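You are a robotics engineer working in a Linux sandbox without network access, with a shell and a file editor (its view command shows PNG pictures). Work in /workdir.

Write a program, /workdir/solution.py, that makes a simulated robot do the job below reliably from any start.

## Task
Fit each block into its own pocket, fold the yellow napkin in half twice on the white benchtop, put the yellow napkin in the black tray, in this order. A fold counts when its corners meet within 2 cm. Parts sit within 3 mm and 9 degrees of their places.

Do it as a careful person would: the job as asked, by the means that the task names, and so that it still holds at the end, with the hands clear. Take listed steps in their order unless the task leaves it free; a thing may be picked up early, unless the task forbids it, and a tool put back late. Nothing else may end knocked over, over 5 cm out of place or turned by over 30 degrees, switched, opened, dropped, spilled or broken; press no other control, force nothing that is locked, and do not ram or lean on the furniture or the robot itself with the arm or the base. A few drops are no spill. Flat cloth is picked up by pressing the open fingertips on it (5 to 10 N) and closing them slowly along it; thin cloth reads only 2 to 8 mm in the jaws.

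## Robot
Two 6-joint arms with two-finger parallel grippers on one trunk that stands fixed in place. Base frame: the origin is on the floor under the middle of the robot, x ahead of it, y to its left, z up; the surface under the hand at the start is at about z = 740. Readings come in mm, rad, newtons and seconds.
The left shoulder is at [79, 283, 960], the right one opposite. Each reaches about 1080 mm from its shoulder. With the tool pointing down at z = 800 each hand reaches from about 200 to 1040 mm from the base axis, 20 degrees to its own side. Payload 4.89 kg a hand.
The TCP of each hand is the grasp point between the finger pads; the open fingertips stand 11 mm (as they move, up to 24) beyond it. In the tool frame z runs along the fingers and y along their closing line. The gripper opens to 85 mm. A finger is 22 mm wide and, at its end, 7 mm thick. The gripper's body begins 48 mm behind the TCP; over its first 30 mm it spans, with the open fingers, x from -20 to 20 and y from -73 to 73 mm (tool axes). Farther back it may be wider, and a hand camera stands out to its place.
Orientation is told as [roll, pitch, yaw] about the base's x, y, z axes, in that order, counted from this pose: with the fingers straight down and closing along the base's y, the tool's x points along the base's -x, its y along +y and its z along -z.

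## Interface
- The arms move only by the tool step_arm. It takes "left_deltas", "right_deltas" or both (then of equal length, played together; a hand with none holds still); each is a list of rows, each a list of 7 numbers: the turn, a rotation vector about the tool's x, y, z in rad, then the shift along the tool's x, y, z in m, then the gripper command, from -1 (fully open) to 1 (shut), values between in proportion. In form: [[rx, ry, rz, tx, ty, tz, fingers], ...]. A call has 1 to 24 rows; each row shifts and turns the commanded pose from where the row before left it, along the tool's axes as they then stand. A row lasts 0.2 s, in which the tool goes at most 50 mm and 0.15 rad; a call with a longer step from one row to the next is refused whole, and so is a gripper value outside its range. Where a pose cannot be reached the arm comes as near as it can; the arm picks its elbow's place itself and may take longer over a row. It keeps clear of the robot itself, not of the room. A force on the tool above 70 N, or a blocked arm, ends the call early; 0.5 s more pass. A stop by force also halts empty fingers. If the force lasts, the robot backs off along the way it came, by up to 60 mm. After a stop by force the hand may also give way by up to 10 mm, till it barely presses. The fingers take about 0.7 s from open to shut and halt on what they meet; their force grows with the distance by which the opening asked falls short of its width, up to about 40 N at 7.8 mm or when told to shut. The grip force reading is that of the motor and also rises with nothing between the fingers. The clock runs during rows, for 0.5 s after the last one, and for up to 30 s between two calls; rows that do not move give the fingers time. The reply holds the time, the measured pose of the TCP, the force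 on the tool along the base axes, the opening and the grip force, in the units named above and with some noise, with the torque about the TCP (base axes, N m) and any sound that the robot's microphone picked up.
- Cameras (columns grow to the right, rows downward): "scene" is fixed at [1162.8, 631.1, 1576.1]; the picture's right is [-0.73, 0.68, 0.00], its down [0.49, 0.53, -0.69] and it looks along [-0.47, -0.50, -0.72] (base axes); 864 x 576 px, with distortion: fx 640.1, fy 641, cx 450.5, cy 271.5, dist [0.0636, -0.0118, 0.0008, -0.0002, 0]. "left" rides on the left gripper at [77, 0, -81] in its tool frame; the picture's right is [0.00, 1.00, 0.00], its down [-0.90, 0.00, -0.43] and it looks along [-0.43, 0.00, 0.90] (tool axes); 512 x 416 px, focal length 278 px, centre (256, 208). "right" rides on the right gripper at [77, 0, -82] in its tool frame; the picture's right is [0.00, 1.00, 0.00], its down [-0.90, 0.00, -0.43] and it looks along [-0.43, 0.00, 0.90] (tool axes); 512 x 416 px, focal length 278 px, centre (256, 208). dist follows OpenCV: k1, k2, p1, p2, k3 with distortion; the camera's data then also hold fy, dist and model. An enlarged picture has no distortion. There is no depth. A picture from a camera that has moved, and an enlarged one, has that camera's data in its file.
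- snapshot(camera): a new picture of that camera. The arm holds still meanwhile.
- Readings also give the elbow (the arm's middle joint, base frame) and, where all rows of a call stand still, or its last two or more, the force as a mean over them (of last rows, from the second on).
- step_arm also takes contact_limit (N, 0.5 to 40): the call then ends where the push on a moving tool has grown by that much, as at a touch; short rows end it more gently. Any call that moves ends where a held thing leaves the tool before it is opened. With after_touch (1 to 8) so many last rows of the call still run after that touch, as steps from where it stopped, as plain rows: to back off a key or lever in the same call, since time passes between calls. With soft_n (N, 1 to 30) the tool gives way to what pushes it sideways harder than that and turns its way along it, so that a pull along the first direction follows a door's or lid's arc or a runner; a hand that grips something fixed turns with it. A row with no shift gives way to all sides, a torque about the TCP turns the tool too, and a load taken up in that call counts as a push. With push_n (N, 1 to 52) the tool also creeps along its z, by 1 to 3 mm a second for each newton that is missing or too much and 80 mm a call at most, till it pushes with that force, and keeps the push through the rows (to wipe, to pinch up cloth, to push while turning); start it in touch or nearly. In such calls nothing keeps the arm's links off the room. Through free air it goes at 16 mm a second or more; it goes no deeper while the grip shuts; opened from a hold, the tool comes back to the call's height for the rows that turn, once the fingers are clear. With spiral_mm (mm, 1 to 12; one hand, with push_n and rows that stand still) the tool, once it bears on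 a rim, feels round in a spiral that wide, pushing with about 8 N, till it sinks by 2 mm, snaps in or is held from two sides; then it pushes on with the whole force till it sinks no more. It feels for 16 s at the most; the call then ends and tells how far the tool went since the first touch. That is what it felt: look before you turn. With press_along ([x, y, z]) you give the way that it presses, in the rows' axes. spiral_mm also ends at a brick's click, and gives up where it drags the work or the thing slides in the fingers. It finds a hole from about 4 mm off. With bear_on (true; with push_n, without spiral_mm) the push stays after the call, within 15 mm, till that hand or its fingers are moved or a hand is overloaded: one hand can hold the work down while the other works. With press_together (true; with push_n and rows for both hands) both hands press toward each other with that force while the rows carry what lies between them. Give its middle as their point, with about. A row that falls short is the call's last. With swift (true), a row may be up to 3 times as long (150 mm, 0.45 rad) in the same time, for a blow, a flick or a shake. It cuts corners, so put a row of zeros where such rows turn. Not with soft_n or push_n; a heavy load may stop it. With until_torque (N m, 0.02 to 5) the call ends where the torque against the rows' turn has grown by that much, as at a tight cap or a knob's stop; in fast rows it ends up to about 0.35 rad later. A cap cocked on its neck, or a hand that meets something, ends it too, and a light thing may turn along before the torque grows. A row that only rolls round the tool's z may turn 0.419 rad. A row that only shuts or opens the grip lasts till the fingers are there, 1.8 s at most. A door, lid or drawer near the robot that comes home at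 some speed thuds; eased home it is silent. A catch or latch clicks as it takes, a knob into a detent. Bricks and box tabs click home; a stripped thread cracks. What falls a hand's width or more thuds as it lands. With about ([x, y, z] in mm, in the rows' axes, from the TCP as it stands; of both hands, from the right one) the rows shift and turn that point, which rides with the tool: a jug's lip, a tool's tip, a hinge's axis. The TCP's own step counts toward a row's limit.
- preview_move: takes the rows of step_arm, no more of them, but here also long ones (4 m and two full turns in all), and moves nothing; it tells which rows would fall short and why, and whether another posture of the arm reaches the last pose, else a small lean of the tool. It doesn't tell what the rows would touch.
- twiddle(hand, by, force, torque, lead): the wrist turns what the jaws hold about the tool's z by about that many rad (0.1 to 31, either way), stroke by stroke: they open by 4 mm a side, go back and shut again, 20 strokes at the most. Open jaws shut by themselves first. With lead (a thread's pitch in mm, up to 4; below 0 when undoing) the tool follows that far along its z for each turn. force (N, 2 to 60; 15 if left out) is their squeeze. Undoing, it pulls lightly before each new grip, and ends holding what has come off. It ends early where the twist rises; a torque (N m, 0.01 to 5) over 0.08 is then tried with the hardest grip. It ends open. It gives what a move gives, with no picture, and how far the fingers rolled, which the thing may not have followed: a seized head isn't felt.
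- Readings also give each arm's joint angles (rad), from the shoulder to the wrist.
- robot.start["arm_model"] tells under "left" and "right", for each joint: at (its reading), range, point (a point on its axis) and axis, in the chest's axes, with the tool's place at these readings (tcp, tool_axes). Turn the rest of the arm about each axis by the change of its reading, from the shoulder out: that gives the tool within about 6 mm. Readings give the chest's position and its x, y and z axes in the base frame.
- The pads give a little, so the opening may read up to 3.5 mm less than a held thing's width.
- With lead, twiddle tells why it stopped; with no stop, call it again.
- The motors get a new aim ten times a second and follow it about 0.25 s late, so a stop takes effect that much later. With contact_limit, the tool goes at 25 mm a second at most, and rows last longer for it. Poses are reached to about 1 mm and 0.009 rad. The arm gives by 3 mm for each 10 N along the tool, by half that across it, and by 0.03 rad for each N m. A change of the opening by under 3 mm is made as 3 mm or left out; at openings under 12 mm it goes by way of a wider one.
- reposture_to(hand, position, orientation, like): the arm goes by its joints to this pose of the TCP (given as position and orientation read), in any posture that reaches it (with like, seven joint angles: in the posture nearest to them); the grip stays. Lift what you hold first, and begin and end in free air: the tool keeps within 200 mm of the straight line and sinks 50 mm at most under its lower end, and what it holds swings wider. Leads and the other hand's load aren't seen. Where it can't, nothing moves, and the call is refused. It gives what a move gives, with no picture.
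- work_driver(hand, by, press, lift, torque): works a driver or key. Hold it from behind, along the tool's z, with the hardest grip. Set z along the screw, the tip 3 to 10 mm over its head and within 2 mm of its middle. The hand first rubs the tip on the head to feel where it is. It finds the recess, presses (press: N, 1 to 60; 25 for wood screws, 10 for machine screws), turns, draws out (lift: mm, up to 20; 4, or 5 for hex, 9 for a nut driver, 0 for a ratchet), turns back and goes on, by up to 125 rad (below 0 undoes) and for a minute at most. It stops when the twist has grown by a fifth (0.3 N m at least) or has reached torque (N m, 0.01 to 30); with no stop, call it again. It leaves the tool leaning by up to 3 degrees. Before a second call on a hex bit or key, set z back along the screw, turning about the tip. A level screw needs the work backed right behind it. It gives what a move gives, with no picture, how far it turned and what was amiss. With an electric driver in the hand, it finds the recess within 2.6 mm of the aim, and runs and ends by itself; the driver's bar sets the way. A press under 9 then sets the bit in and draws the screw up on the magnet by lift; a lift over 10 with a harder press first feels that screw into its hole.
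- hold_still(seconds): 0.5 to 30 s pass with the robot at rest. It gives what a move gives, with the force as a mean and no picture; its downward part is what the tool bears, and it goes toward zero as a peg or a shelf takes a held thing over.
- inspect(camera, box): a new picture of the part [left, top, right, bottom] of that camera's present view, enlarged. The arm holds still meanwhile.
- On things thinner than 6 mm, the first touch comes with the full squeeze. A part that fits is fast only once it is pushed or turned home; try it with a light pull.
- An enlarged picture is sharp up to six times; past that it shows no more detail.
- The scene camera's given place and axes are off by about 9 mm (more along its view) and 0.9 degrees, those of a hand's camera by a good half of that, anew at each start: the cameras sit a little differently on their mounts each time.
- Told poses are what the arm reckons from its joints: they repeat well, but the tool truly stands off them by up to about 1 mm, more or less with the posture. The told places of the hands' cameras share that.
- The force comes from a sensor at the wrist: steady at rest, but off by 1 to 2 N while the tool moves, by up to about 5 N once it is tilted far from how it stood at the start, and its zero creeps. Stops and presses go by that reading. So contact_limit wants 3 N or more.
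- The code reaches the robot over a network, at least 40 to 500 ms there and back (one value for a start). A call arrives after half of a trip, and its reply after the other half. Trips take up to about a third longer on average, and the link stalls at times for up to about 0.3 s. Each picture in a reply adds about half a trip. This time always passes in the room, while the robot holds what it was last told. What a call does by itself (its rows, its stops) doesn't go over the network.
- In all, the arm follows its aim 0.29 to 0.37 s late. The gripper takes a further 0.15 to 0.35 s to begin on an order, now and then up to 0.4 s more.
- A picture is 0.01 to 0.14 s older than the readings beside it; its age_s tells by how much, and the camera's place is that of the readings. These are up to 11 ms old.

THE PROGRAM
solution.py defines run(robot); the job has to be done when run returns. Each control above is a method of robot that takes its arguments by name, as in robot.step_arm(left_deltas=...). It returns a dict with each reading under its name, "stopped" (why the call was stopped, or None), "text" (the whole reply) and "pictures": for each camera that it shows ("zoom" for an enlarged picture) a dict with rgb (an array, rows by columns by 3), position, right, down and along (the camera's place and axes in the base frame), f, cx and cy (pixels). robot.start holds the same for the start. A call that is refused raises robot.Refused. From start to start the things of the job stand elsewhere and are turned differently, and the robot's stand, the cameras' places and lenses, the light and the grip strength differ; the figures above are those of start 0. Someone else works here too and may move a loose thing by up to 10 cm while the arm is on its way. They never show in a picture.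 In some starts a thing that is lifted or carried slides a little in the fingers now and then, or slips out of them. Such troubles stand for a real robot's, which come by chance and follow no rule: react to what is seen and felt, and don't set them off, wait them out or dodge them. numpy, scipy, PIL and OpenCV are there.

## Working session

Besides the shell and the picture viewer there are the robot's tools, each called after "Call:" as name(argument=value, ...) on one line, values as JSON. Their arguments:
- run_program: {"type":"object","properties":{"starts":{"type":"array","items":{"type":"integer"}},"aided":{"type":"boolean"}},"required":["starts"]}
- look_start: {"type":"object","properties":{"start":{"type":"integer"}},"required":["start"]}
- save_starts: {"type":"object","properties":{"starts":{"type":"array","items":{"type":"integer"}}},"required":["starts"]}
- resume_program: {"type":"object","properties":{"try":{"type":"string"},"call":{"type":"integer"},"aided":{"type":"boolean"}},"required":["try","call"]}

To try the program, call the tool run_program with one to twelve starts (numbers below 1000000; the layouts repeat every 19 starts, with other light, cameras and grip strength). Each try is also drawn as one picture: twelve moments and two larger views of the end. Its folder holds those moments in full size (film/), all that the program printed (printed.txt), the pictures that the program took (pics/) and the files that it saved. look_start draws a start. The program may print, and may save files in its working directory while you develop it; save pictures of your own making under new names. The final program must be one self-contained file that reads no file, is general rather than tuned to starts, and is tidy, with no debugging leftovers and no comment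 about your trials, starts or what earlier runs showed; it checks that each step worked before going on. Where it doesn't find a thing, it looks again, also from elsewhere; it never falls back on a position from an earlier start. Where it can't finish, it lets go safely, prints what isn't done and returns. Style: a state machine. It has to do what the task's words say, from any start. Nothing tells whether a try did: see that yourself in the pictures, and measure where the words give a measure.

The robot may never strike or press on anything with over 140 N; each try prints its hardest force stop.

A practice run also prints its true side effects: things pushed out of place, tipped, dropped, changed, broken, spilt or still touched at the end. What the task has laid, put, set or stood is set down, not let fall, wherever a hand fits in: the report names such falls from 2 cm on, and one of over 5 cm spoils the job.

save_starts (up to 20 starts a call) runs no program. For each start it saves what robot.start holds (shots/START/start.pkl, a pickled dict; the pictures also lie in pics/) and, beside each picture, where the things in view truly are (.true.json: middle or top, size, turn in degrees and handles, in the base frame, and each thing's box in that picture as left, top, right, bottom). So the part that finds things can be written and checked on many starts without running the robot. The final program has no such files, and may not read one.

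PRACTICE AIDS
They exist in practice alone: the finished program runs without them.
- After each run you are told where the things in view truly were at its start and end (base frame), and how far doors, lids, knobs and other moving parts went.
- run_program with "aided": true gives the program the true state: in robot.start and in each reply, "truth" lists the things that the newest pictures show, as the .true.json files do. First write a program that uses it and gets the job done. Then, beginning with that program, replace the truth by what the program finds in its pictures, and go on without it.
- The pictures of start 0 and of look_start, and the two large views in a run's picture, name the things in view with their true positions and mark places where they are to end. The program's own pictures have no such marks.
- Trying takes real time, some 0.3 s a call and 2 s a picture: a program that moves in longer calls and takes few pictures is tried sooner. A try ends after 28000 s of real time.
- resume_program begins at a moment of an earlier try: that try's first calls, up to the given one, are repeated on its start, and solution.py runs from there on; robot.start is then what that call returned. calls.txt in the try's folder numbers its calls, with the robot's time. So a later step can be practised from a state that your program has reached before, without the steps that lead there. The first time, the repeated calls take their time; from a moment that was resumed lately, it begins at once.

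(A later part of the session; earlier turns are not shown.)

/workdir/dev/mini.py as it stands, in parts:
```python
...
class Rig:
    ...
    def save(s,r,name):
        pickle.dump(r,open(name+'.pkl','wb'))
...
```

Call:
run_program(starts=[3,5,8,13], aided=true)

```text
start 3: the program ran to its end; ended at 60 s after 61 calls; force stops 0; side effects: none; picture: runs/003_start3/film.png
truly, at the start (base frame, mm): block board middle [728.0, 160.0, 750.0], turned 175.0 degrees; square block middle [740.0, 415.0, 761.0], turned 175.0 degrees; round block middle [557.0, 255.0, 761.0], turned 80.0 degrees; hexagonal block middle [770.0, -46.0, 761.0], turned -119.0 degrees; triangular block middle [692.0, 20.0, 761.0], turned 94.0 degrees; oblong block middle [703.0, 314.0, 761.0], turned 21.0 degrees; half-round block middle [518.0, 179.0, 761.0], turned 49.0 degrees; pentagonal block middle [827.0, 317.0, 761.0], turned -179.0 degrees; oval block middle [568.0, -62.0, 761.0], turned 104.0 degrees; trapezoid block middle [765.0, 296.0, 761.0], turned 71.0 degrees; yellow napkin middle [768.0, -153.0, 761.0], its own corners [[741.0, -73.0, 741.0], [708.0, -156.0, 741.0], [823.0, -318.0, 741.0], [816.0, -55.0, 741.0]], 32% lying open; white benchtop top [825.0, -150.0, 740.0], turned -90.0 degrees; kit tray top [670.0, -485.0, 744.0], turned -90.0 degrees; black tray middle [670.0, -485.0, 755.0], turned -90.0 degrees
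truly, at the end (base frame, mm): block board middle [728.0, 160.0, 750.0], turned 175.0 degrees; square block middle [740.0, 415.0, 761.0], turned 175.0 degrees; round block middle [557.0, 255.0, 761.0], turned 80.0 degrees; hexagonal block middle [770.0, -46.0, 761.0], turned -119.0 degrees; triangular block middle [692.0, 20.0, 761.0], turned 94.0 degrees; oblong block middle [703.0, 314.0, 761.0], turned 21.0 degrees; half-round block middle [518.0, 179.0, 761.0], turned 49.0 degrees; pentagonal block middle [827.0, 317.0, 761.0], turned -179.0 degrees; oval block middle [568.0, -62.0, 761.0], turned 104.0 degrees; trapezoid block middle [765.0, 296.0, 761.0], turned 71.0 degrees; yellow napkin middle [768.0, -153.0, 761.0], its own corners [[741.0, -73.0, 741.0], [708.0, -156.0, 741.0], [823.0, -318.0, 741.0], [816.0, -55.0, 741.0]], 32% lying open; white benchtop top [825.0, -150.0, 740.0], turned -90.0 degrees; kit tray top [670.0, -485.0, 744.0], turned -90.0 degrees; black tray middle [670.0, -485.0, 755.0], turned -90.0 degrees
e': 'oblong block', 'centre': [703.0, 314.0, 761.0], 'size': [38.0, 18.0, 42.0], 'yaw': 21.0, 'tilt': 0, 'foot_top_z': [740.0, 782.0]}, {'name': 'half-round block', 'centre': [518.0, 179.0, 761.0], 'size': [40.0, 20.0, 42.0], 'yaw': 49.0, 'tilt': 0, 'foot_top_z': [740.0, 782.0]}, {'name': 'pentagonal block', 'centre': [827.0, 317.0, 761.0], 'size': [34.0, 33.0, 42.0], 'yaw': -179.0, 'tilt': 0, 'foot_top_z': [740.0, 782.0]}, {'name': 'oval block', 'centre': [568.0, -62.0, 761.0], 'size': [40.0, 24.0, 42.0], 'yaw': 104.0, 'tilt': 0, 'foot_top_z': [740.0, 782.0]}, {'name': 'trapezoid block', 'centre': [765.0, 296.0, 761.0], 'size': [38.0, 22.0, 42.0], 'yaw': 71.0, 'tilt': 0, 'foot_top_z': [740.0, 782.0]}, {'name': 'yellow napkin', 'centre':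 [768.0, -153.0, 761.0], 'corners': [[680.0, -90.0, 743.0], [823.0, -318.0, 741.0], [896.0, -181.0, 762.0], [816.0, -55.0, 741.0]], 'top_z': 813.0, 'own_corners': [[741.0, -73.0, 741.0], [708.0, -156.0, 741.0], [823.0, -318.0, 741.0], [816.0, -55.0, 741.0]], 'lies_open': 0.32}, {'name': 'white benchtop', 'top': [825.0, -150.0, 740.0], 'size': [1280.0, 690.0], 'yaw': -90.0}, {'name': 'kit tray', 'top': [670.0, -485.0, 744.0], 'size': [234.0, 234.0], 'yaw': -90.0}, {'name': 'black tray', 'centre': [670.0, -485.0, 755.0], 'size': [240.0, 240.0, 30.0], 'yaw': -90.0, 'tilt': 0, 'foot_top_z': [740.0, 770.0]}], 'pictures': {}}
step_arm real 1.2 t 45.6 stop None []
0.3 [709.2, 156.0, 933.6] [-0.03, 0.005, 3.016]
step_arm real 1.2 t 46.7 stop None []
0.3 [709.3, 156.0, 933.6] [-0.03, 0.007, 3.016]
step_arm real 1.3 t 47.8 stop None []
0.6 [710.6, 155.6, 933.7] [-0.03, 0.006, 3.016]
step_arm real 1.1 t 48.9 stop None []
-0.3 [710.6, 155.6, 933.8] [-0.03, 0.007, 3.016]
step_arm real 1.1 t 50.0 stop None []
-0.6 [709.2, 155.9, 933.9] [-0.03, 0.007, 3.016]
step_arm real 1.8 t 51.1 stop None []
1 [710.6, 155.7, 933.9] [-0.03, 0.005, 3.016]
step_arm real 1.1 t 52.2 stop None []
1 [711.7, 156.0, 933.6] [-0.03, 0.005, 3.016]
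step_arm real 1.1 t 53.3 stop None []
-1 [710.4, 155.6, 933.8] [-0.03, 0.007, 3.016]
step_arm real 1.2 t 54.5 stop None []
0.003 [710.4, 155.6, 933.7] [-0.03, 0.005, 3.016]
step_arm real 1.2 t 55.5 stop None []
0.003 [710.5, 155.5, 933.7] [-0.037, 0.0, 3.016]
step_arm real 1.8 t 56.7 stop None []
-0.003 [710.5, 155.5, 933.8] [-0.037, 0.0, 3.016]
step_arm real 2.1 t 58.6 stop None []
0.01 [710.5, 155.4, 933.7] [-0.049, 0.001, 3.016]
step_arm real 1.1 t 59.7 stop None []
-0.01 [710.2, 156.2, 933.9] [-0.037, 0.002, 3.016]

start 5: the program ran to its end; ended at 79 s after 61 calls; force stops 0; side effects: none; picture: runs/003_start5/film.png
truly, at the start (base frame, mm): block board middle [712.0, 170.0, 750.0], turned 179.0 degrees; square block middle [273.0, 109.0, 761.0], turned 13.0 degrees; round block middle [459.0, 83.0, 761.0], turned 120.0 degrees; hexagonal block middle [398.0, 334.0, 761.0], turned 124.0 degrees; triangular block middle [338.0, 54.0, 761.0], turned -58.0 degrees; oblong block middle [328.0, -7.0, 761.0], turned -22.0 degrees; half-round block middle [262.0, 196.0, 761.0], turned 167.0 degrees; pentagonal block middle [383.0, 488.0, 761.0], turned -90.0 degrees; oval block middle [334.0, 259.0, 761.0], turned 21.0 degrees; trapezoid block middle [329.0, 120.0, 761.0], turned 78.0 degrees; yellow napkin middle [517.0, -167.0, 762.0], its own corners [[509.0, -72.0, 741.0], [464.0, -155.0, 741.0], [586.0, -299.0, 741.0], [590.0, -95.0, 742.0]], 28% lying open; white benchtop top [575.0, -100.0, 740.0], turned -90.0 degrees; kit tray top [420.0, -435.0, 744.0], turned -90.0 degrees
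truly, at the end (base frame, mm): block board middle [712.0, 170.0, 750.0], turned 179.0 degrees; square block middle [273.0, 109.0, 761.0], turned 13.0 degrees; round block middle [459.0, 83.0, 761.0], turned 120.0 degrees; triangular block middle [338.0, 54.0, 761.0], turned -58.0 degrees; oblong block middle [328.0, -7.0, 761.0], turned -22.0 degrees; half-round block middle [262.0, 196.0, 761.0], turned 167.0 degrees; trapezoid block middle [329.0, 120.0, 761.0], turned 78.0 degrees; yellow napkin middle [517.0, -167.0, 762.0], its own corners [[509.0, -72.0, 741.0], [464.0, -155.0, 741.0], [586.0, -299.0, 741.0], [590.0, -95.0, 742.0]], 28% lying open; white benchtop top [575.0, -100.0, 740.0], turned -90.0 degrees; kit tray top [420.0, -435.0, 744.0], turned -90.0 degrees; black tray middle [420.0, -435.0, 755.0], turned -90.0 degrees
 [740.0, 782.0]}, {'name': 'round block', 'centre': [459.0, 83.0, 761.0], 'size': [33.0, 33.0, 42.0], 'yaw': 120.0, 'tilt': 0, 'foot_top_z': [740.0, 782.0]}, {'name': 'triangular block', 'centre': [338.0, 54.0, 761.0], 'size': [36.0, 32.0, 42.0], 'yaw': -58.0, 'tilt': 0, 'foot_top_z': [740.0, 782.0]}, {'name': 'oblong block', 'centre': [328.0, -7.0, 761.0], 'size': [38.0, 18.0, 42.0], 'yaw': -22.0, 'tilt': 0, 'foot_top_z': [740.0, 782.0]}, {'name': 'half-round block', 'centre': [262.0, 196.0, 761.0], 'size': [40.0, 20.0, 42.0], 'yaw': 167.0, 'tilt': 0, 'foot_top_z': [740.0, 782.0]}, {'name': 'trapezoid block', 'centre': [329.0, 120.0, 761.0], 'size': [38.0, 22.0, 42.0], 'yaw': 78.0, 'tilt': 0, 'foot_top_z': [740.0, 782.0]}, {'name': 'yellow napkin', 'centre': [517.0, -167.0, 762.0], 'corners': [[447.0, -183.0, 745.0], [573.0, -319.0, 753.0], [632.0, -189.0, 760.0], [493.0, -42.0, 741.0]], 'top_z': 813.0, 'own_corners': [[509.0, -72.0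, 741.0], [464.0, -155.0, 741.0], [586.0, -299.0, 741.0], [590.0, -95.0, 742.0]], 'lies_open': 0.28}, {'name': 'white benchtop', 'top': [575.0, -100.0, 740.0], 'size': [1280.0, 690.0], 'yaw': -90.0}, {'name': 'kit tray', 'top': [420.0, -435.0, 744.0], 'size': [234.0, 234.0], 'yaw': -90.0}, {'name': 'black tray', 'centre': [420.0, -435.0, 755.0], 'size': [240.0, 240.0, 30.0], 'yaw': -90.0, 'tilt': 0, 'foot_top_z': [740.0, 770.0]}], 'pictures': {}}
step_arm real 1.5 t 60.6 stop None []
0.3 [685.7, 165.4, 933.7] [-0.03, 0.0, 3.026]
step_arm real 1.6 t 62.0 stop None []
0.3 [686.6, 164.8, 933.6] [-0.03, 0.0, 3.026]
step_arm real 1.6 t 63.4 stop None []
0.6 [686.6, 164.9, 933.7] [-0.03, 0.0, 3.026]
step_arm real 1.6 t 64.8 stop None []
-0.3 [686.6, 164.9, 933.7] [-0.03, 0.0, 3.026]
step_arm real 2.2 t 66.2 stop None []
-0.6 [686.6, 164.9, 933.7] [-0.03, 0.0, 3.026]
step_arm real 1.5 t 67.6 stop None []
1 [686.6, 164.9, 933.7] [-0.03, 0.0, 3.026]
step_arm real 1.6 t 69.0 stop None []
1 [687.5, 165.3, 933.5] [-0.03, 0.0, 3.026]
step_arm real 1.5 t 70.4 stop None []
-1 [687.5, 165.3, 933.6] [-0.03, 0.0, 3.026]
step_arm real 2.2 t 71.8 stop None []
0.003 [687.5, 165.3, 933.6] [-0.03, 0.0, 3.026]
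step_arm real 1.7 t 73.3 stop None []
0.003 [687.2, 164.8, 933.5] [-0.03, 0.0, 3.026]
step_arm real 1.4 t 74.7 stop None []
-0.003 [687.3, 164.8, 933.6] [-0.03, 0.0, 3.026]
step_arm real 2.3 t 77.0 stop None []
0.01 [687.5, 165.3, 933.6] [-0.038, 0.002, 3.018]
step_arm real 2.1 t 78.4 stop None []
-0.01 [686.9, 165.7, 933.6] [-0.03, 0.0, 3.027]

start 8: the program ran to its end; ended at 60 s after 61 calls; force stops 0; side effects: none; picture: runs/003_start8/film.png
truly, at the start (base frame, mm): block board middle [607.0, 133.0, 750.0], turned -93.0 degrees; square block middle [393.0, 206.0, 761.0], turned -105.0 degrees; round block middle [374.0, 33.0, 761.0], turned 29.0 degrees; hexagonal block middle [463.0, 261.0, 761.0], turned 90.0 degrees; triangular block middle [399.0, 97.0, 761.0], turned -51.0 degrees; oblong block middle [467.0, 102.0, 761.0], turned 22.0 degrees; half-round block middle [504.0, -14.0, 761.0], turned -50.0 degrees; pentagonal block middle [306.0, 191.0, 761.0], turned -150.0 degrees; oval block middle [499.0, 345.0, 761.0], turned 52.0 degrees; trapezoid block middle [554.0, 402.0, 761.0], turned 91.0 degrees; yellow napkin middle [544.0, -230.0, 761.0], its own corners [[520.0, -143.0, 740.0], [470.0, -244.0, 741.0], [606.0, -360.0, 741.0], [575.0, -145.0, 741.0]], 28% lying open; white benchtop top [625.0, -150.0, 740.0], turned -90.0 degrees; kit tray top [470.0, -485.0, 744.0], turned -90.0 degrees; black tray middle [470.0, -485.0, 755.0], turned -90.0 degrees
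truly, at the end (base frame, mm): block board middle [607.0, 133.0, 750.0], turned -93.0 degrees; square block middle [393.0, 206.0, 761.0], turned -105.0 degrees; round block middle [374.0, 33.0, 761.0], turned 29.0 degrees; hexagonal block middle [463.0, 261.0, 761.0], turned 90.0 degrees; triangular block middle [399.0, 97.0, 761.0], turned -51.0 degrees; oblong block middle [467.0, 102.0, 761.0], turned 22.0 degrees; half-round block middle [504.0, -14.0, 761.0], turned -50.0 degrees; pentagonal block middle [306.0, 191.0, 761.0], turned -150.0 degrees; oval block middle [499.0, 345.0, 761.0], turned 52.0 degrees; trapezoid block middle [554.0, 402.0, 761.0], turned 91.0 degrees; yellow napkin middle [544.0, -230.0, 761.0], its own corners [[520.0, -143.0, 740.0], [470.0, -244.0, 741.0], [606.0, -360.0, 741.0], [575.0, -145.0, 741.0]], 28% lying open; white benchtop top [625.0, -150.0, 740.0], turned -90.0 degrees; kit tray top [470.0, -485.0, 744.0], turned -90.0 degrees; black tray middle [470.0, -485.0, 755.0], turned -90.0 degrees
ng block', 'centre': [467.0, 102.0, 761.0], 'size': [38.0, 18.0, 42.0], 'yaw': 22.0, 'tilt': 0, 'foot_top_z': [740.0, 782.0]}, {'name': 'half-round block', 'centre': [504.0, -14.0, 761.0], 'size': [40.0, 20.0, 42.0], 'yaw': -50.0, 'tilt': 0, 'foot_top_z': [740.0, 782.0]}, {'name': 'pentagonal block', 'centre': [306.0, 191.0, 761.0], 'size': [34.0, 33.0, 42.0], 'yaw': -150.0, 'tilt': 0, 'foot_top_z': [740.0, 782.0]}, {'name': 'oval block', 'centre': [499.0, 345.0, 761.0], 'size': [40.0, 24.0, 42.0], 'yaw': 52.0, 'tilt': 0, 'foot_top_z': [740.0, 782.0]}, {'name': 'trapezoid block', 'centre': [554.0, 402.0, 761.0], 'size': [38.0, 22.0, 42.0], 'yaw': 91.0, 'tilt': 0, 'foot_top_z': [740.0, 782.0]}, {'name': 'yellow napkin', 'centre': [544.0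, -230.0, 761.0], 'corners': [[459.0, -162.0, 742.0], [596.0, -372.0, 766.0], [653.0, -250.0, 755.0], [502.0, -114.0, 744.0]], 'top_z': 809.0, 'own_corners': [[520.0, -143.0, 740.0], [470.0, -244.0, 741.0], [606.0, -360.0, 741.0], [575.0, -145.0, 741.0]], 'lies_open': 0.28}, {'name': 'white benchtop', 'top': [625.0, -150.0, 740.0], 'size': [1280.0, 690.0], 'yaw': -90.0}, {'name': 'kit tray', 'top': [470.0, -485.0, 744.0], 'size': [234.0, 234.0], 'yaw': -90.0}, {'name': 'black tray', 'centre': [470.0, -485.0, 755.0], 'size': [240.0, 240.0, 30.0], 'yaw': -90.0, 'tilt': 0, 'foot_top_z': [740.0, 770.0]}], 'pictures': {}}
step_arm real 1.2 t 46.2 stop None []
0.3 [583.4, 131.0, 933.1] [-0.026, 0.003, 2.936]
step_arm real 1.2 t 47.4 stop None []
0.3 [583.4, 131.0, 933.1] [-0.026, 0.003, 2.936]
step_arm real 1.3 t 48.5 stop None []
0.6 [585.0, 131.3, 933.1] [-0.026, 0.003, 2.936]
step_arm real 1.1 t 49.7 stop None []
-0.3 [585.0, 131.3, 933.2] [-0.026, 0.003, 2.936]
step_arm real 1.3 t 50.8 stop None []
-0.6 [583.6, 131.2, 933.2] [-0.026, 0.003, 2.936]
step_arm real 1.9 t 51.9 stop None []
1 [585.1, 131.2, 933.0] [-0.026, 0.003, 2.936]
step_arm real 1.2 t 53.1 stop None []
1 [585.9, 130.4, 933.2] [-0.026, 0.003, 2.936]
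step_arm real 1.2 t 54.2 stop None []
-1 [585.2, 131.3, 933.4] [-0.026, 0.003, 2.936]
step_arm real 1.1 t 55.4 stop None []
0.003 [585.1, 131.2, 933.3] [-0.026, 0.003, 2.936]
step_arm real 1.2 t 56.5 stop None []
0.003 [584.4, 130.4, 933.3] [-0.038, 0.0, 2.927]
step_arm real 1.7 t 57.6 stop None []
-0.003 [584.4, 130.4, 933.4] [-0.038, 0.0, 2.927]
step_arm real 1.2 t 58.8 stop None []
0.01 [584.4, 130.4, 933.4] [-0.038, 0.0, 2.927]
step_arm real 1.2 t 59.9 stop None []
-0.01 [584.4, 130.4, 933.4] [-0.038, 0.0, 2.927]

start 13: the program ran to its end; ended at 56 s after 61 calls; force stops 0; side effects: none; picture: runs/003_start13/film.png
truly, at the start (base frame, mm): block board middle [714.0, 231.0, 750.0], turned 63.0 degrees; square block middle [428.0, 175.0, 761.0], turned 120.0 degrees; round block middle [495.0, 193.0, 761.0], turned 71.0 degrees; hexagonal block middle [515.0, 343.0, 761.0], turned -43.0 degrees; triangular block middle [568.0, 551.0, 761.0], turned 123.0 degrees; oblong block middle [461.0, 64.0, 761.0], turned -141.0 degrees; half-round block middle [735.0, 468.0, 761.0], turned -95.0 degrees; pentagonal block middle [760.0, 406.0, 761.0], turned -66.0 degrees; oval block middle [544.0, 406.0, 761.0], turned -179.0 degrees; trapezoid block middle [498.0, 131.0, 761.0], turned 22.0 degrees; yellow napkin middle [577.0, -39.0, 759.0], its own corners [[571.0, 53.0, 741.0], [516.0, -38.0, 741.0], [626.0, -182.0, 741.0], [634.0, 47.0, 741.0]], 29% lying open; white benchtop top [725.0, 0.0, 740.0], turned -90.0 degrees; kit tray top [570.0, -335.0, 744.0], turned -90.0 degrees; black tray middle [570.0, -335.0, 755.0], turned -90.0 degrees
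truly, at the end (base frame, mm): block board middle [714.0, 231.0, 750.0], turned 63.0 degrees; square block middle [428.0, 175.0, 761.0], turned 120.0 degrees; round block middle [495.0, 193.0, 761.0], turned 71.0 degrees; hexagonal block middle [515.0, 343.0, 761.0], turned -43.0 degrees; triangular block middle [568.0, 551.0, 761.0], turned 123.0 degrees; oblong block middle [461.0, 64.0, 761.0], turned -141.0 degrees; half-round block middle [735.0, 468.0, 761.0], turned -95.0 degrees; pentagonal block middle [760.0, 406.0, 761.0], turned -66.0 degrees; oval block middle [544.0, 406.0, 761.0], turned -179.0 degrees; trapezoid block middle [498.0, 131.0, 761.0], turned 22.0 degrees; yellow napkin middle [577.0, -39.0, 759.0], its own corners [[571.0, 53.0, 741.0], [516.0, -38.0, 741.0], [626.0, -182.0, 741.0], [634.0, 47.0, 741.0]], 29% lying open; white benchtop top [725.0, 0.0, 740.0], turned -90.0 degrees; kit tray top [570.0, -335.0, 744.0], turned -90.0 degrees; black tray middle [570.0, -335.0, 755.0], turned -90.0 degrees
ame': 'oblong block', 'centre': [461.0, 64.0, 761.0], 'size': [38.0, 18.0, 42.0], 'yaw': -141.0, 'tilt': 0, 'foot_top_z': [740.0, 782.0]}, {'name': 'half-round block', 'centre': [735.0, 468.0, 761.0], 'size': [40.0, 20.0, 42.0], 'yaw': -95.0, 'tilt': 0, 'foot_top_z': [740.0, 782.0]}, {'name': 'pentagonal block', 'centre': [760.0, 406.0, 761.0], 'size': [34.0, 33.0, 42.0], 'yaw': -66.0, 'tilt': 0, 'foot_top_z': [740.0, 782.0]}, {'name': 'oval block', 'centre': [544.0, 406.0, 761.0], 'size': [40.0, 24.0, 42.0], 'yaw': -179.0, 'tilt': 0, 'foot_top_z': [740.0, 782.0]}, {'name': 'trapezoid block', 'centre': [498.0, 131.0, 761.0], 'size': [38.0, 22.0, 42.0], 'yaw': 22.0, 'tilt': 0, 'foot_top_z': [740.0, 782.0]}, {'name': 'yellow napkin', 'centre':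 [577.0, -39.0, 759.0], 'corners': [[508.0, 46.0, 741.0], [613.0, -193.0, 741.0], [691.0, -106.0, 760.0], [557.0, 83.0, 741.0]], 'top_z': 804.0, 'own_corners': [[571.0, 53.0, 741.0], [516.0, -38.0, 741.0], [626.0, -182.0, 741.0], [634.0, 47.0, 741.0]], 'lies_open': 0.29}, {'name': 'white benchtop', 'top': [725.0, 0.0, 740.0], 'size': [1280.0, 690.0], 'yaw': -90.0}, {'name': 'kit tray', 'top': [570.0, -335.0, 744.0], 'size': [234.0, 234.0], 'yaw': -90.0}, {'name': 'black tray', 'centre': [570.0, -335.0, 755.0], 'size': [240.0, 240.0, 30.0], 'yaw': -90.0, 'tilt': 0, 'foot_top_z': [740.0, 770.0]}], 'pictures': {}}
step_arm real 1.1 t 42.5 stop None []
0.3 [694.6, 225.7, 932.8] [-0.03, 0.003, 3.117]
step_arm real 1.2 t 43.5 stop None []
0.3 [695.3, 226.1, 932.9] [-0.03, 0.003, 3.117]
step_arm real 1.1 t 44.6 stop None []
0.6 [695.3, 226.0, 932.9] [-0.03, 0.003, 3.117]
step_arm real 1.2 t 45.7 stop None []
-0.3 [695.3, 226.0, 932.9] [-0.03, 0.003, 3.117]
step_arm real 1.1 t 46.8 stop None []
-0.6 [695.3, 226.0, 932.9] [-0.03, 0.003, 3.117]
step_arm real 1.8 t 47.8 stop None []
1 [695.3, 226.0, 932.9] [-0.03, 0.003, 3.117]
step_arm real 1.2 t 48.9 stop None []
1 [696.7, 226.0, 932.8] [-0.03, 0.003, 3.117]
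step_arm real 1.1 t 50.0 stop None []
-1 [696.7, 226.0, 932.8] [-0.03, 0.003, 3.117]
step_arm real 1.1 t 51.0 stop None []
0.003 [696.0, 225.2, 932.7] [-0.03, 0.003, 3.117]
step_arm real 1.1 t 52.1 stop None []
0.003 [696.2, 225.3, 932.8] [-0.042, 0.003, 3.117]
step_arm real 1.9 t 53.2 stop None []
-0.003 [696.0, 225.2, 932.8] [-0.042, 0.003, 3.117]
step_arm real 1.9 t 55.1 stop None []
0.01 [696.1, 225.1, 932.8] [-0.047, -0.001, 3.108]
step_arm real 1.1 t 56.2 stop None []
-0.01 [696.3, 226.7, 933.0] [-0.042, 0.005, 3.117]
```

```bash
cd /workdir; ls runs; for d in runs/*start{3,5,8,13}; do grep -o 'real [0-9.]*' $d/printed.txt | awk '{s+=$2} END {print s}'; stat -c %y $d/film.png; done
```

```text
002_start0
003_start13
003_start3
003_start5
003_start8
75
1970-01-01 00:00:00.000000000 +0000
94.9
1970-01-01 00:00:00.000000000 +0000
73.6
1970-01-01 00:00:00.000000000 +0000
71.4
1970-01-01 00:00:00.000000000 +0000
```

```bash
cd /workdir; python3 -c "
import cv2, numpy as np,pickle
ims=[pickle.load(open('runs/003_start3/b%02d.pkl'%i,'rb'))['pictures']['zoom']['rgb'][...,::-1] for i in [1,2,4,6,7,8,9,10,11,12,13,14]]
cv2.imwrite('v/a.png',np.vstack([np.hstack(ims[k:k+4]) for k in (0,4,8)]))
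"; ls runs/003_start3/pics | tail; grep -A2 -B2 -i "reach\|short" runs/003_start5/printed.txt | cut -c1-250 | head -20; tail -28 runs/003_start5/printed.txt | head -1 | cut -c1-900; grep -n "aim" runs/003_start5/printed.txt | cut -c1-200
```

```text
043_zoom.json
043_zoom.png
047_zoom.json
047_zoom.png
050_zoom.json
050_zoom.png
052_right.json
052_right.png
053_scene.json
053_scene.png
snapshot real 1.0 t None stop None ['right']
snapshot real 2.3 t None stop None ['scene']
{'stopped': None, 'text': 'every row is in reach', 'every row is in reach': '', 'truth': [{'name': 'block board', 'centre': [712.0, 170.0, 750.0], 'size': [168.0, 168.0, 20.0], 'yaw': 179.0, 'tilt': 0, 'foot_top_z': [740.0, 760.0]}, {'name': 'square 
step_arm real 1.5 t 60.6 stop None []
0.3 [685.7, 165.4, 933.7] [-0.03, 0.0, 3.026]
snapshot real 2.3 t None stop None ['scene']
2:   right [449.6, -400.0, 1050.5] [0.003, -0.002, 0.0] [0.3, -0.2, 0.5] 85.3 aim [ 450 -400 1050]
4:   left [737.4, 171.1, 933.5] [0.002, 0.0, 0.0] [-0.2, -0.1, 0.3] 85.3 aim [737.2 170.  933.8]
9:   left [718.0, 193.8, 933.7] [-0.001, -0.002, 1.298] [0.0, -0.2, 0.6] 85.3 aim [718.7 194.2 933.8]
14:   left [719.1, 145.7, 934.1] [-0.005, -0.002, -1.295] [-0.1, 0.0, 0.2] 85.3 aim [718.7 145.8 933.8]
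19:   left [695.4, 174.3, 934.1] [0.0, -0.002, 3.056] [0.1, -0.1, 0.4] 85.3 aim [690.4 183.  933.8]
24:   left [696.3, 174.0, 934.2] [-0.005, 0.0, 3.049] [0.0, 0.0, 0.1] 85.3 aim [ 709.2  170.  1071. ]
30:   left [694.2, 172.5, 934.1] [-0.005, 0.0, 3.049] [0.1, -0.1, 0.3] 85.3 aim [304.1 109.  905.4]
35:   left [693.7, 171.7, 934.3] [-0.005, 0.0, 3.049] [0.2, 0.1, 0.3] 85.3 aim [490.1  83.  905.4]
40:   left [693.3, 171.2, 934.0] [-0.011, 0.002, 3.044] [0.3, 0.3, 0.3] 85.3 aim [429.1 334.  905.4]
45:   left [692.1, 170.0, 933.8] [-0.011, 0.002, 3.044] [0.0, 0.4, 0.4] 85.3 aim [369.1  54.  905.4]
50:   left [690.7, 168.6, 933.9] [-0.01, 0.001, 3.035] [-0.1, 0.0, 0.4] 85.3 aim [359.1  -7.  905.4]
55:   left [689.1, 168.2, 934.0] [-0.019, 0.005, 3.035] [-0.3, 0.3, 0.3] 85.3 aim [293.1 196.  905.4]
60:   left [688.8, 167.5, 933.8] [-0.019, 0.005, 3.035] [-0.3, 0.0, 0.7] 85.3 aim [414.1 488.  905.4]
65:   left [687.4, 167.0, 933.8] [-0.019, 0.005, 3.035] [0.1, 0.0, 0.5] 85.3 aim [365.1 259.  905.4]
70:   left [686.2, 166.2, 933.7] [-0.021, -0.004, 3.026] [-0.1, 0.0, 0.3] 85.3 aim [360.1 120.  905.4]
75:   left [685.7, 165.3, 933.7] [-0.03, 0.0, 3.026] [-0.2, 0.5, 0.1] 85.3 aim [600 150 950]
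76:   right [452.9, -389.4, 1044.0] [-0.032, 0.033, 0.068] [0.1, -0.2, 0.5] 85.3 aim [ 520 -160  900]
```

View /workdir/v/a.png

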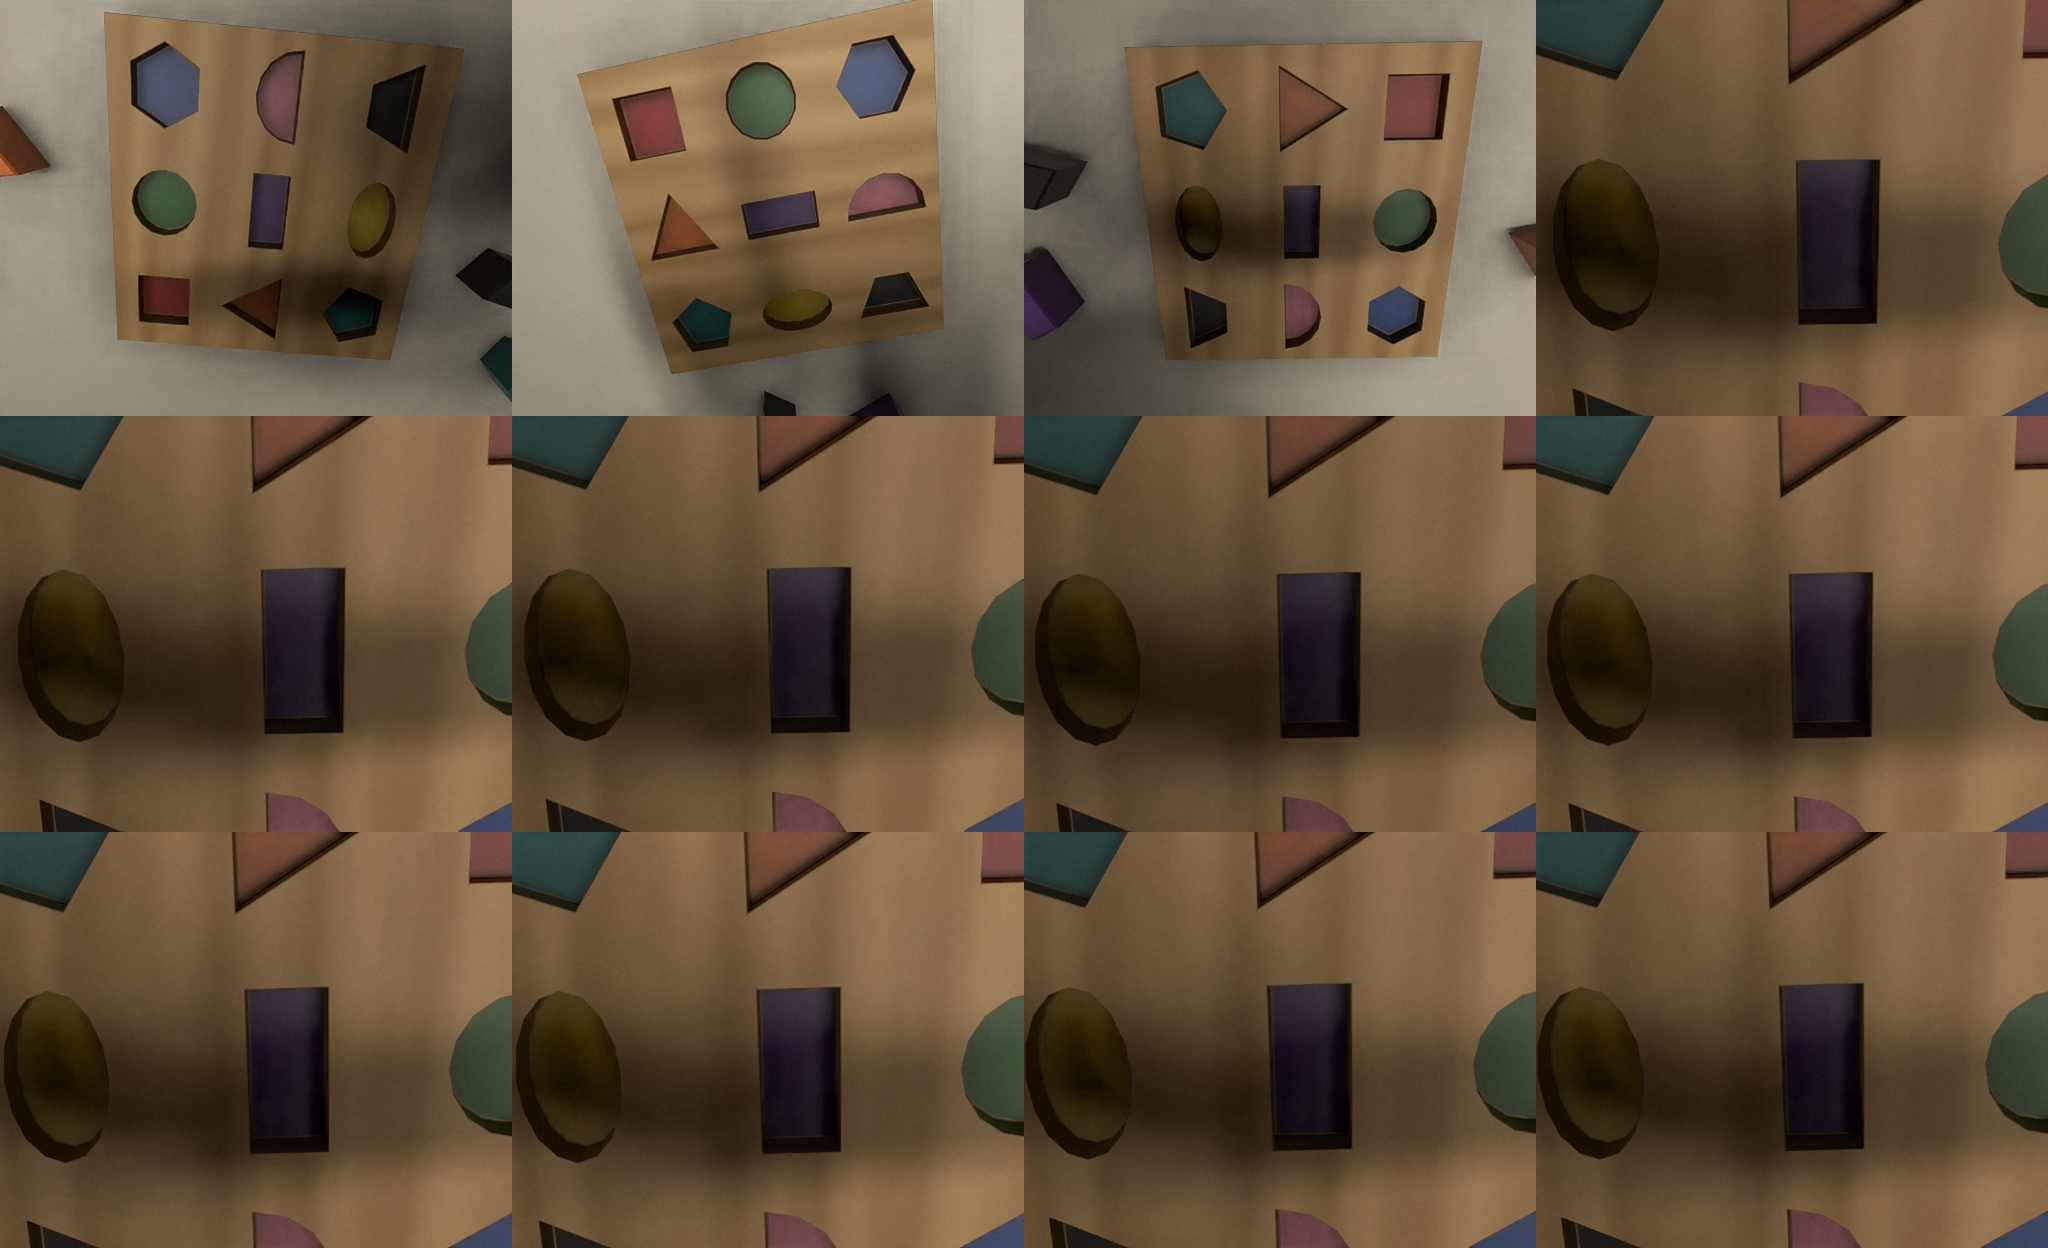

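```bash
cd /workdir; cat > dev/t1.py <<'EOF'
import cv2, numpy as np,pickle
from scipy.ndimage import map_coordinates
def proj(c,P):
    d=np.asarray(P,float)-c['position']; z=d@c['along']
    return np.stack([c['cx']+c['f']*(d@c['right'])/z, c['cy']+c['f']*(d@c['down'])/z],-1)
def edge(img,a,b,w):
    t=(b-a)/np.linalg.norm(b-a); n=np.array([-t[1],t[0]]); s=np.arange(-w,w+.01,0.25); pts=[]
    for u in np.linspace(.08,.92,60):
        q=a+(b-a)*u+s[:,None]*n
        v=map_coordinates(img,[q[:,1],q[:,0]],order=1,mode='nearest'); gr=np.abs(np.gradient(v)); 
        k=gr.argmax(); sl=slice(max(0,k-6),k+7); pts.append((q[sl]*gr[sl,None]).sum(0)/gr[sl].sum())
    l=cv2.fitLine(np.float32(pts),cv2.DIST_HUBER,0,0.01,0.01).ravel()
    return np.cross([l[2],l[3],1],[l[2]+l[0],l[3]+l[1],1])
out=[]
for st,i in [(3,1),(3,4),(8,2),(13,1),(5,1),(8,1)]:
    r=pickle.load(open(f'runs/003_start{st}/b%02d.pkl'%i,'rb')); c=r['pictures']['zoom']
    t=[t for t in r['truth'] if t['name']=='block board'][0]
    y=np.radians(t['yaw']); Rm=np.array([[np.cos(y),-np.sin(y)],[np.sin(y),np.cos(y)]])
    C=np.array([[-84,-84],[84,-84],[84,84],[-84,84.]])
    px=proj(c,np.c_[C@Rm.T+t['centre'][:2],[760]*4])
    L=np.log(cv2.GaussianBlur(c['rgb'].astype(np.float32),(0,0),0.8)+5); im=L[...,0]-L[...,2]
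    p0=px.copy()
    for w in (25,5):
        ls=[edge(im,px[k],px[(k+1)%4],w) for k in range(4)]
        px=np.array([np.cross(ls[k-1],ls[k]) for k in range(4)]); px=px[:,:2]/px[:,2:]
    print(st,i,np.round(px-p0,1).tolist())
    H=cv2.getPerspectiveTransform(np.float32(px),np.float32((C*[1,-1]+90)*6))
    out.append(cv2.warpPerspective(c['rgb'],H,(1080,1080),flags=cv2.INTER_CUBIC))
np.save('v/rect.npy',np.array(out))
im=np.clip(out[0]*1.4,0,255).astype(np.uint8)[...,::-1].copy()
for k in range(-80,81,10):
    cv2.putText(im,str(k),((k+90)*6-8,14),0,.4,(0,0,255)); cv2.putText(im,str(k),(0,(90-k)*6+4),0,.4,(0,0,255))
cv2.imwrite('v/a.png',im)
EOF
python3 dev/t1.py
```

```text
3 1 [[-13.5, 0.3], [-21.2, 1.4], [18.5, 6.2], [13.4, 2.6]]
3 4 [[17.8, -1.4], [13.3, -1.1], [-6.8, -1.6], [-12.7, -1.7]]
8 2 [[-0.3, -3.2], [-1.7, 5.7], [9.9, 4.6], [5.8, -3.9]]
13 1 [[3.7, -2.4], [0.8, -4.0], [-0.3, -1.6], [3.0, 0.7]]
5 1 [[-8.0, -6.3], [-12.0, 6.5], [4.7, 5.8], [2.6, -8.0]]
8 1 [[-2.1, 5.3], [9.8, 8.3], [7.9, -2.5], [1.6, -3.4]]
```

View /workdir/v/a.png

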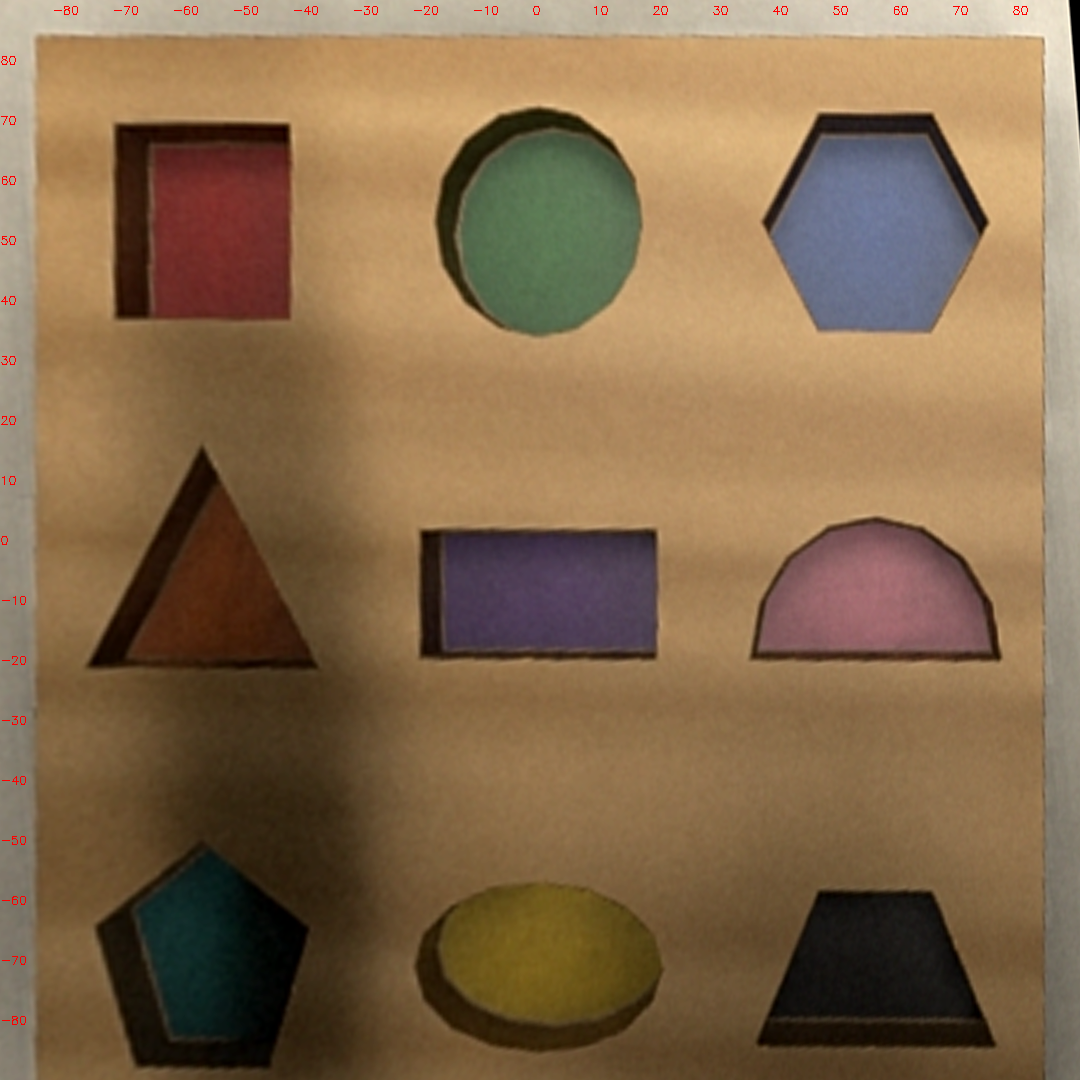

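```bash
cd /workdir; sed -i 's/for w in (25,5)/for w in (14,4)/; s/\[(3,1),(3,4),(8,2),(13,1),(5,1),(8,1)\]/[(13,1),(13,2),(13,3),(5,1),(8,1),(8,2),(8,3),(5,2),(5,3)]/' dev/t1.py; python3 dev/t1.py; cat > dev/t2.py <<'EOF'
import numpy as np,cv2
R=np.load('v/rect.npy').astype(np.float32)
G=[]
for im in R:
    L=np.log(cv2.GaussianBlur(im,(0,0),1.5)+8)
    g=np.sqrt((cv2.Sobel(L,-1,1,0)**2+cv2.Sobel(L,-1,0,1)**2).sum(-1)); G.append(g)
G=np.array(G); m=np.percentile(G,40,axis=0)
np.save('v/G.npy',m)
im=cv2.cvtColor(np.clip(m*300,0,255).astype(np.uint8),8)
for k in range(-80,81,10):
    cv2.putText(im,str(k),((k+90)*6-8,14),0,.4,(0,0,255)); cv2.putText(im,str(k),(0,(90-k)*6+4),0,.4,(0,0,255))
for x in(-56,0,56):
    for y in (-56,0,56): cv2.circle(im,((x+90)*6,(90-y)*6),3,(0,255,0),-1)
cv2.imwrite('v/a.png',im)
EOF
python3 dev/t2.py
```

```text
13 1 [[3.7, -2.5], [0.8, -4.0], [-0.4, -1.6], [3.0, 0.5]]
13 2 [[2.0, 3.4], [1.7, -1.5], [-1.3, -2.1], [-3.1, 1.5]]
13 3 [[0.6, -5.6], [-1.8, -5.0], [1.0, -3.5], [2.3, -4.3]]
5 1 [[-8.0, -6.3], [-12.1, 6.5], [4.7, 5.8], [2.5, -8.0]]
8 1 [[-2.1, 5.3], [9.8, 8.3], [7.9, -2.4], [1.5, -3.4]]
8 2 [[-0.3, -3.1], [-1.7, 5.7], [9.8, 4.6], [5.9, -3.9]]
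8 3 [[10.2, 7.8], [10.0, -2.0], [3.3, -4.2], [-1.5, 2.2]]
5 2 [[0.6, -7.5], [-10.2, -5.6], [-10.1, 9.8], [6.3, 4.1]]
5 3 [[-13.3, 2.4], [2.4, 7.8], [3.3, -6.1], [-6.7, -9.3]]
```

View /workdir/v/a.png

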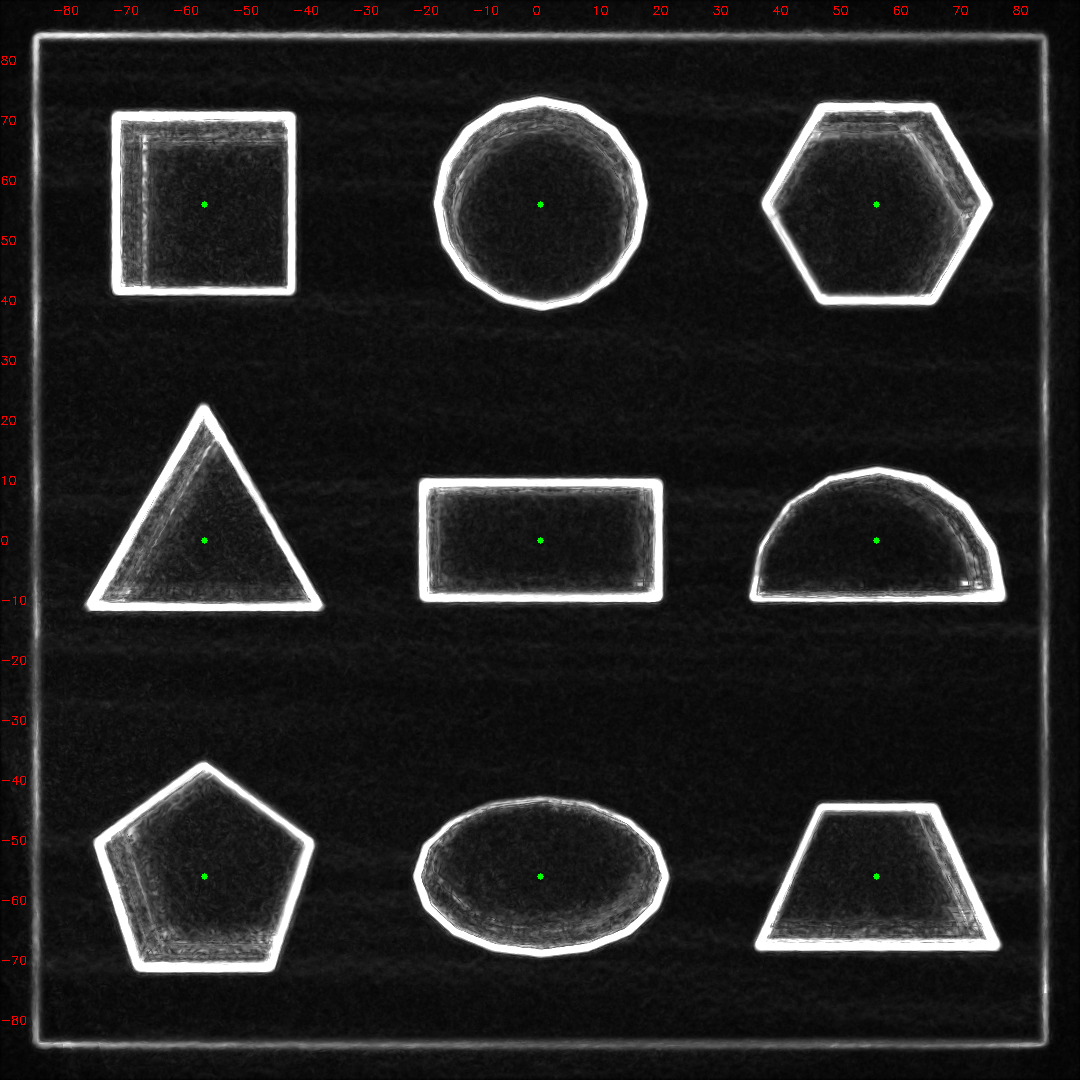

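```bash
cd /workdir; cat > dev/t3.py <<'EOF'
import numpy as np,cv2
from scipy.ndimage import map_coordinates
R=np.load('v/rect.npy').astype(np.float32)
def ring(a,b,n,ph=0): t=ph+np.arange(n)*2*np.pi/n; return np.c_[a*np.cos(t),b*np.sin(t)]
S={'square':((-56,56),np.array([[14,-14],[14,14],[-14,14],[-14,-14.]])),'round':((0,56),ring(16.5,16.5,16)),'hex':((56,56),ring(18,18,6)),
'tri':((-56,0),ring(21,21,3,np.pi/2)),'oblong':((0,0),np.array([[19,-9],[19,9],[-19,9],[-19,-9.]])),'half':((56,0),ring(20,20,16)[:9]-[0,9]),
'pent':((-56,-56),ring(18,18,5,np.pi/2)),'oval':((0,-56),ring(20,12,16)),'trap':((56,-56),np.array([[19,-11],[9,11],[-9,11],[-19,-11.]]))}
s=np.arange(-2.5,3.51,0.05)
for n,(c,P) in S.items():
    o=[]
    for a,b in zip(P,np.roll(P,-1,0)):
        t=(b-a)/np.linalg.norm(b-a); nn=np.array([t[1],-t[0]])
        q=c+a+(b-a)*np.linspace(.25,.75,20)[:,None,None]+s[None,:,None]*nn
        es=[]
        for im in R:
            v=map_coordinates(im[...,0],[(90-q[...,1])*6,(q[...,0]+90)*6],order=1).mean(0)
            hi=v[-20:].mean(); k=np.argmin(v[30:])+30; lo=v[k]
            if lo>0.45*hi: continue
            j=k+np.argmax(v[k:]>(hi+lo)/2); es.append(s[j])
        o.append(np.median(es) if es else np.nan)
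    print(n,np.round(o,2))
EOF
python3 dev/t3.py
```

```text
square [0.7  0.95 0.85 0.35]
round [0.82 0.9  0.85 0.9  0.9  0.9  0.8  0.8  0.75 0.7  0.6  0.67 0.7  0.7
 0.62 0.77]
hex [0.85 0.8  0.72 0.57 0.6  0.8 ]
tri [0.85 0.7  0.82]
oblong [0.8  0.85 0.7  0.7 ]
half [0.9  0.85 0.9  0.9  0.82 0.72  nan 0.75 0.75]
pent [0.75 0.75 0.8  0.75 0.6 ]
oval [0.95 0.9  0.85 0.95 0.9  1.   0.65 0.7  0.65 0.62 0.8  0.85 0.9  0.9
 0.85 0.8 ]
trap [0.8  0.65 0.45 0.7 ]
```

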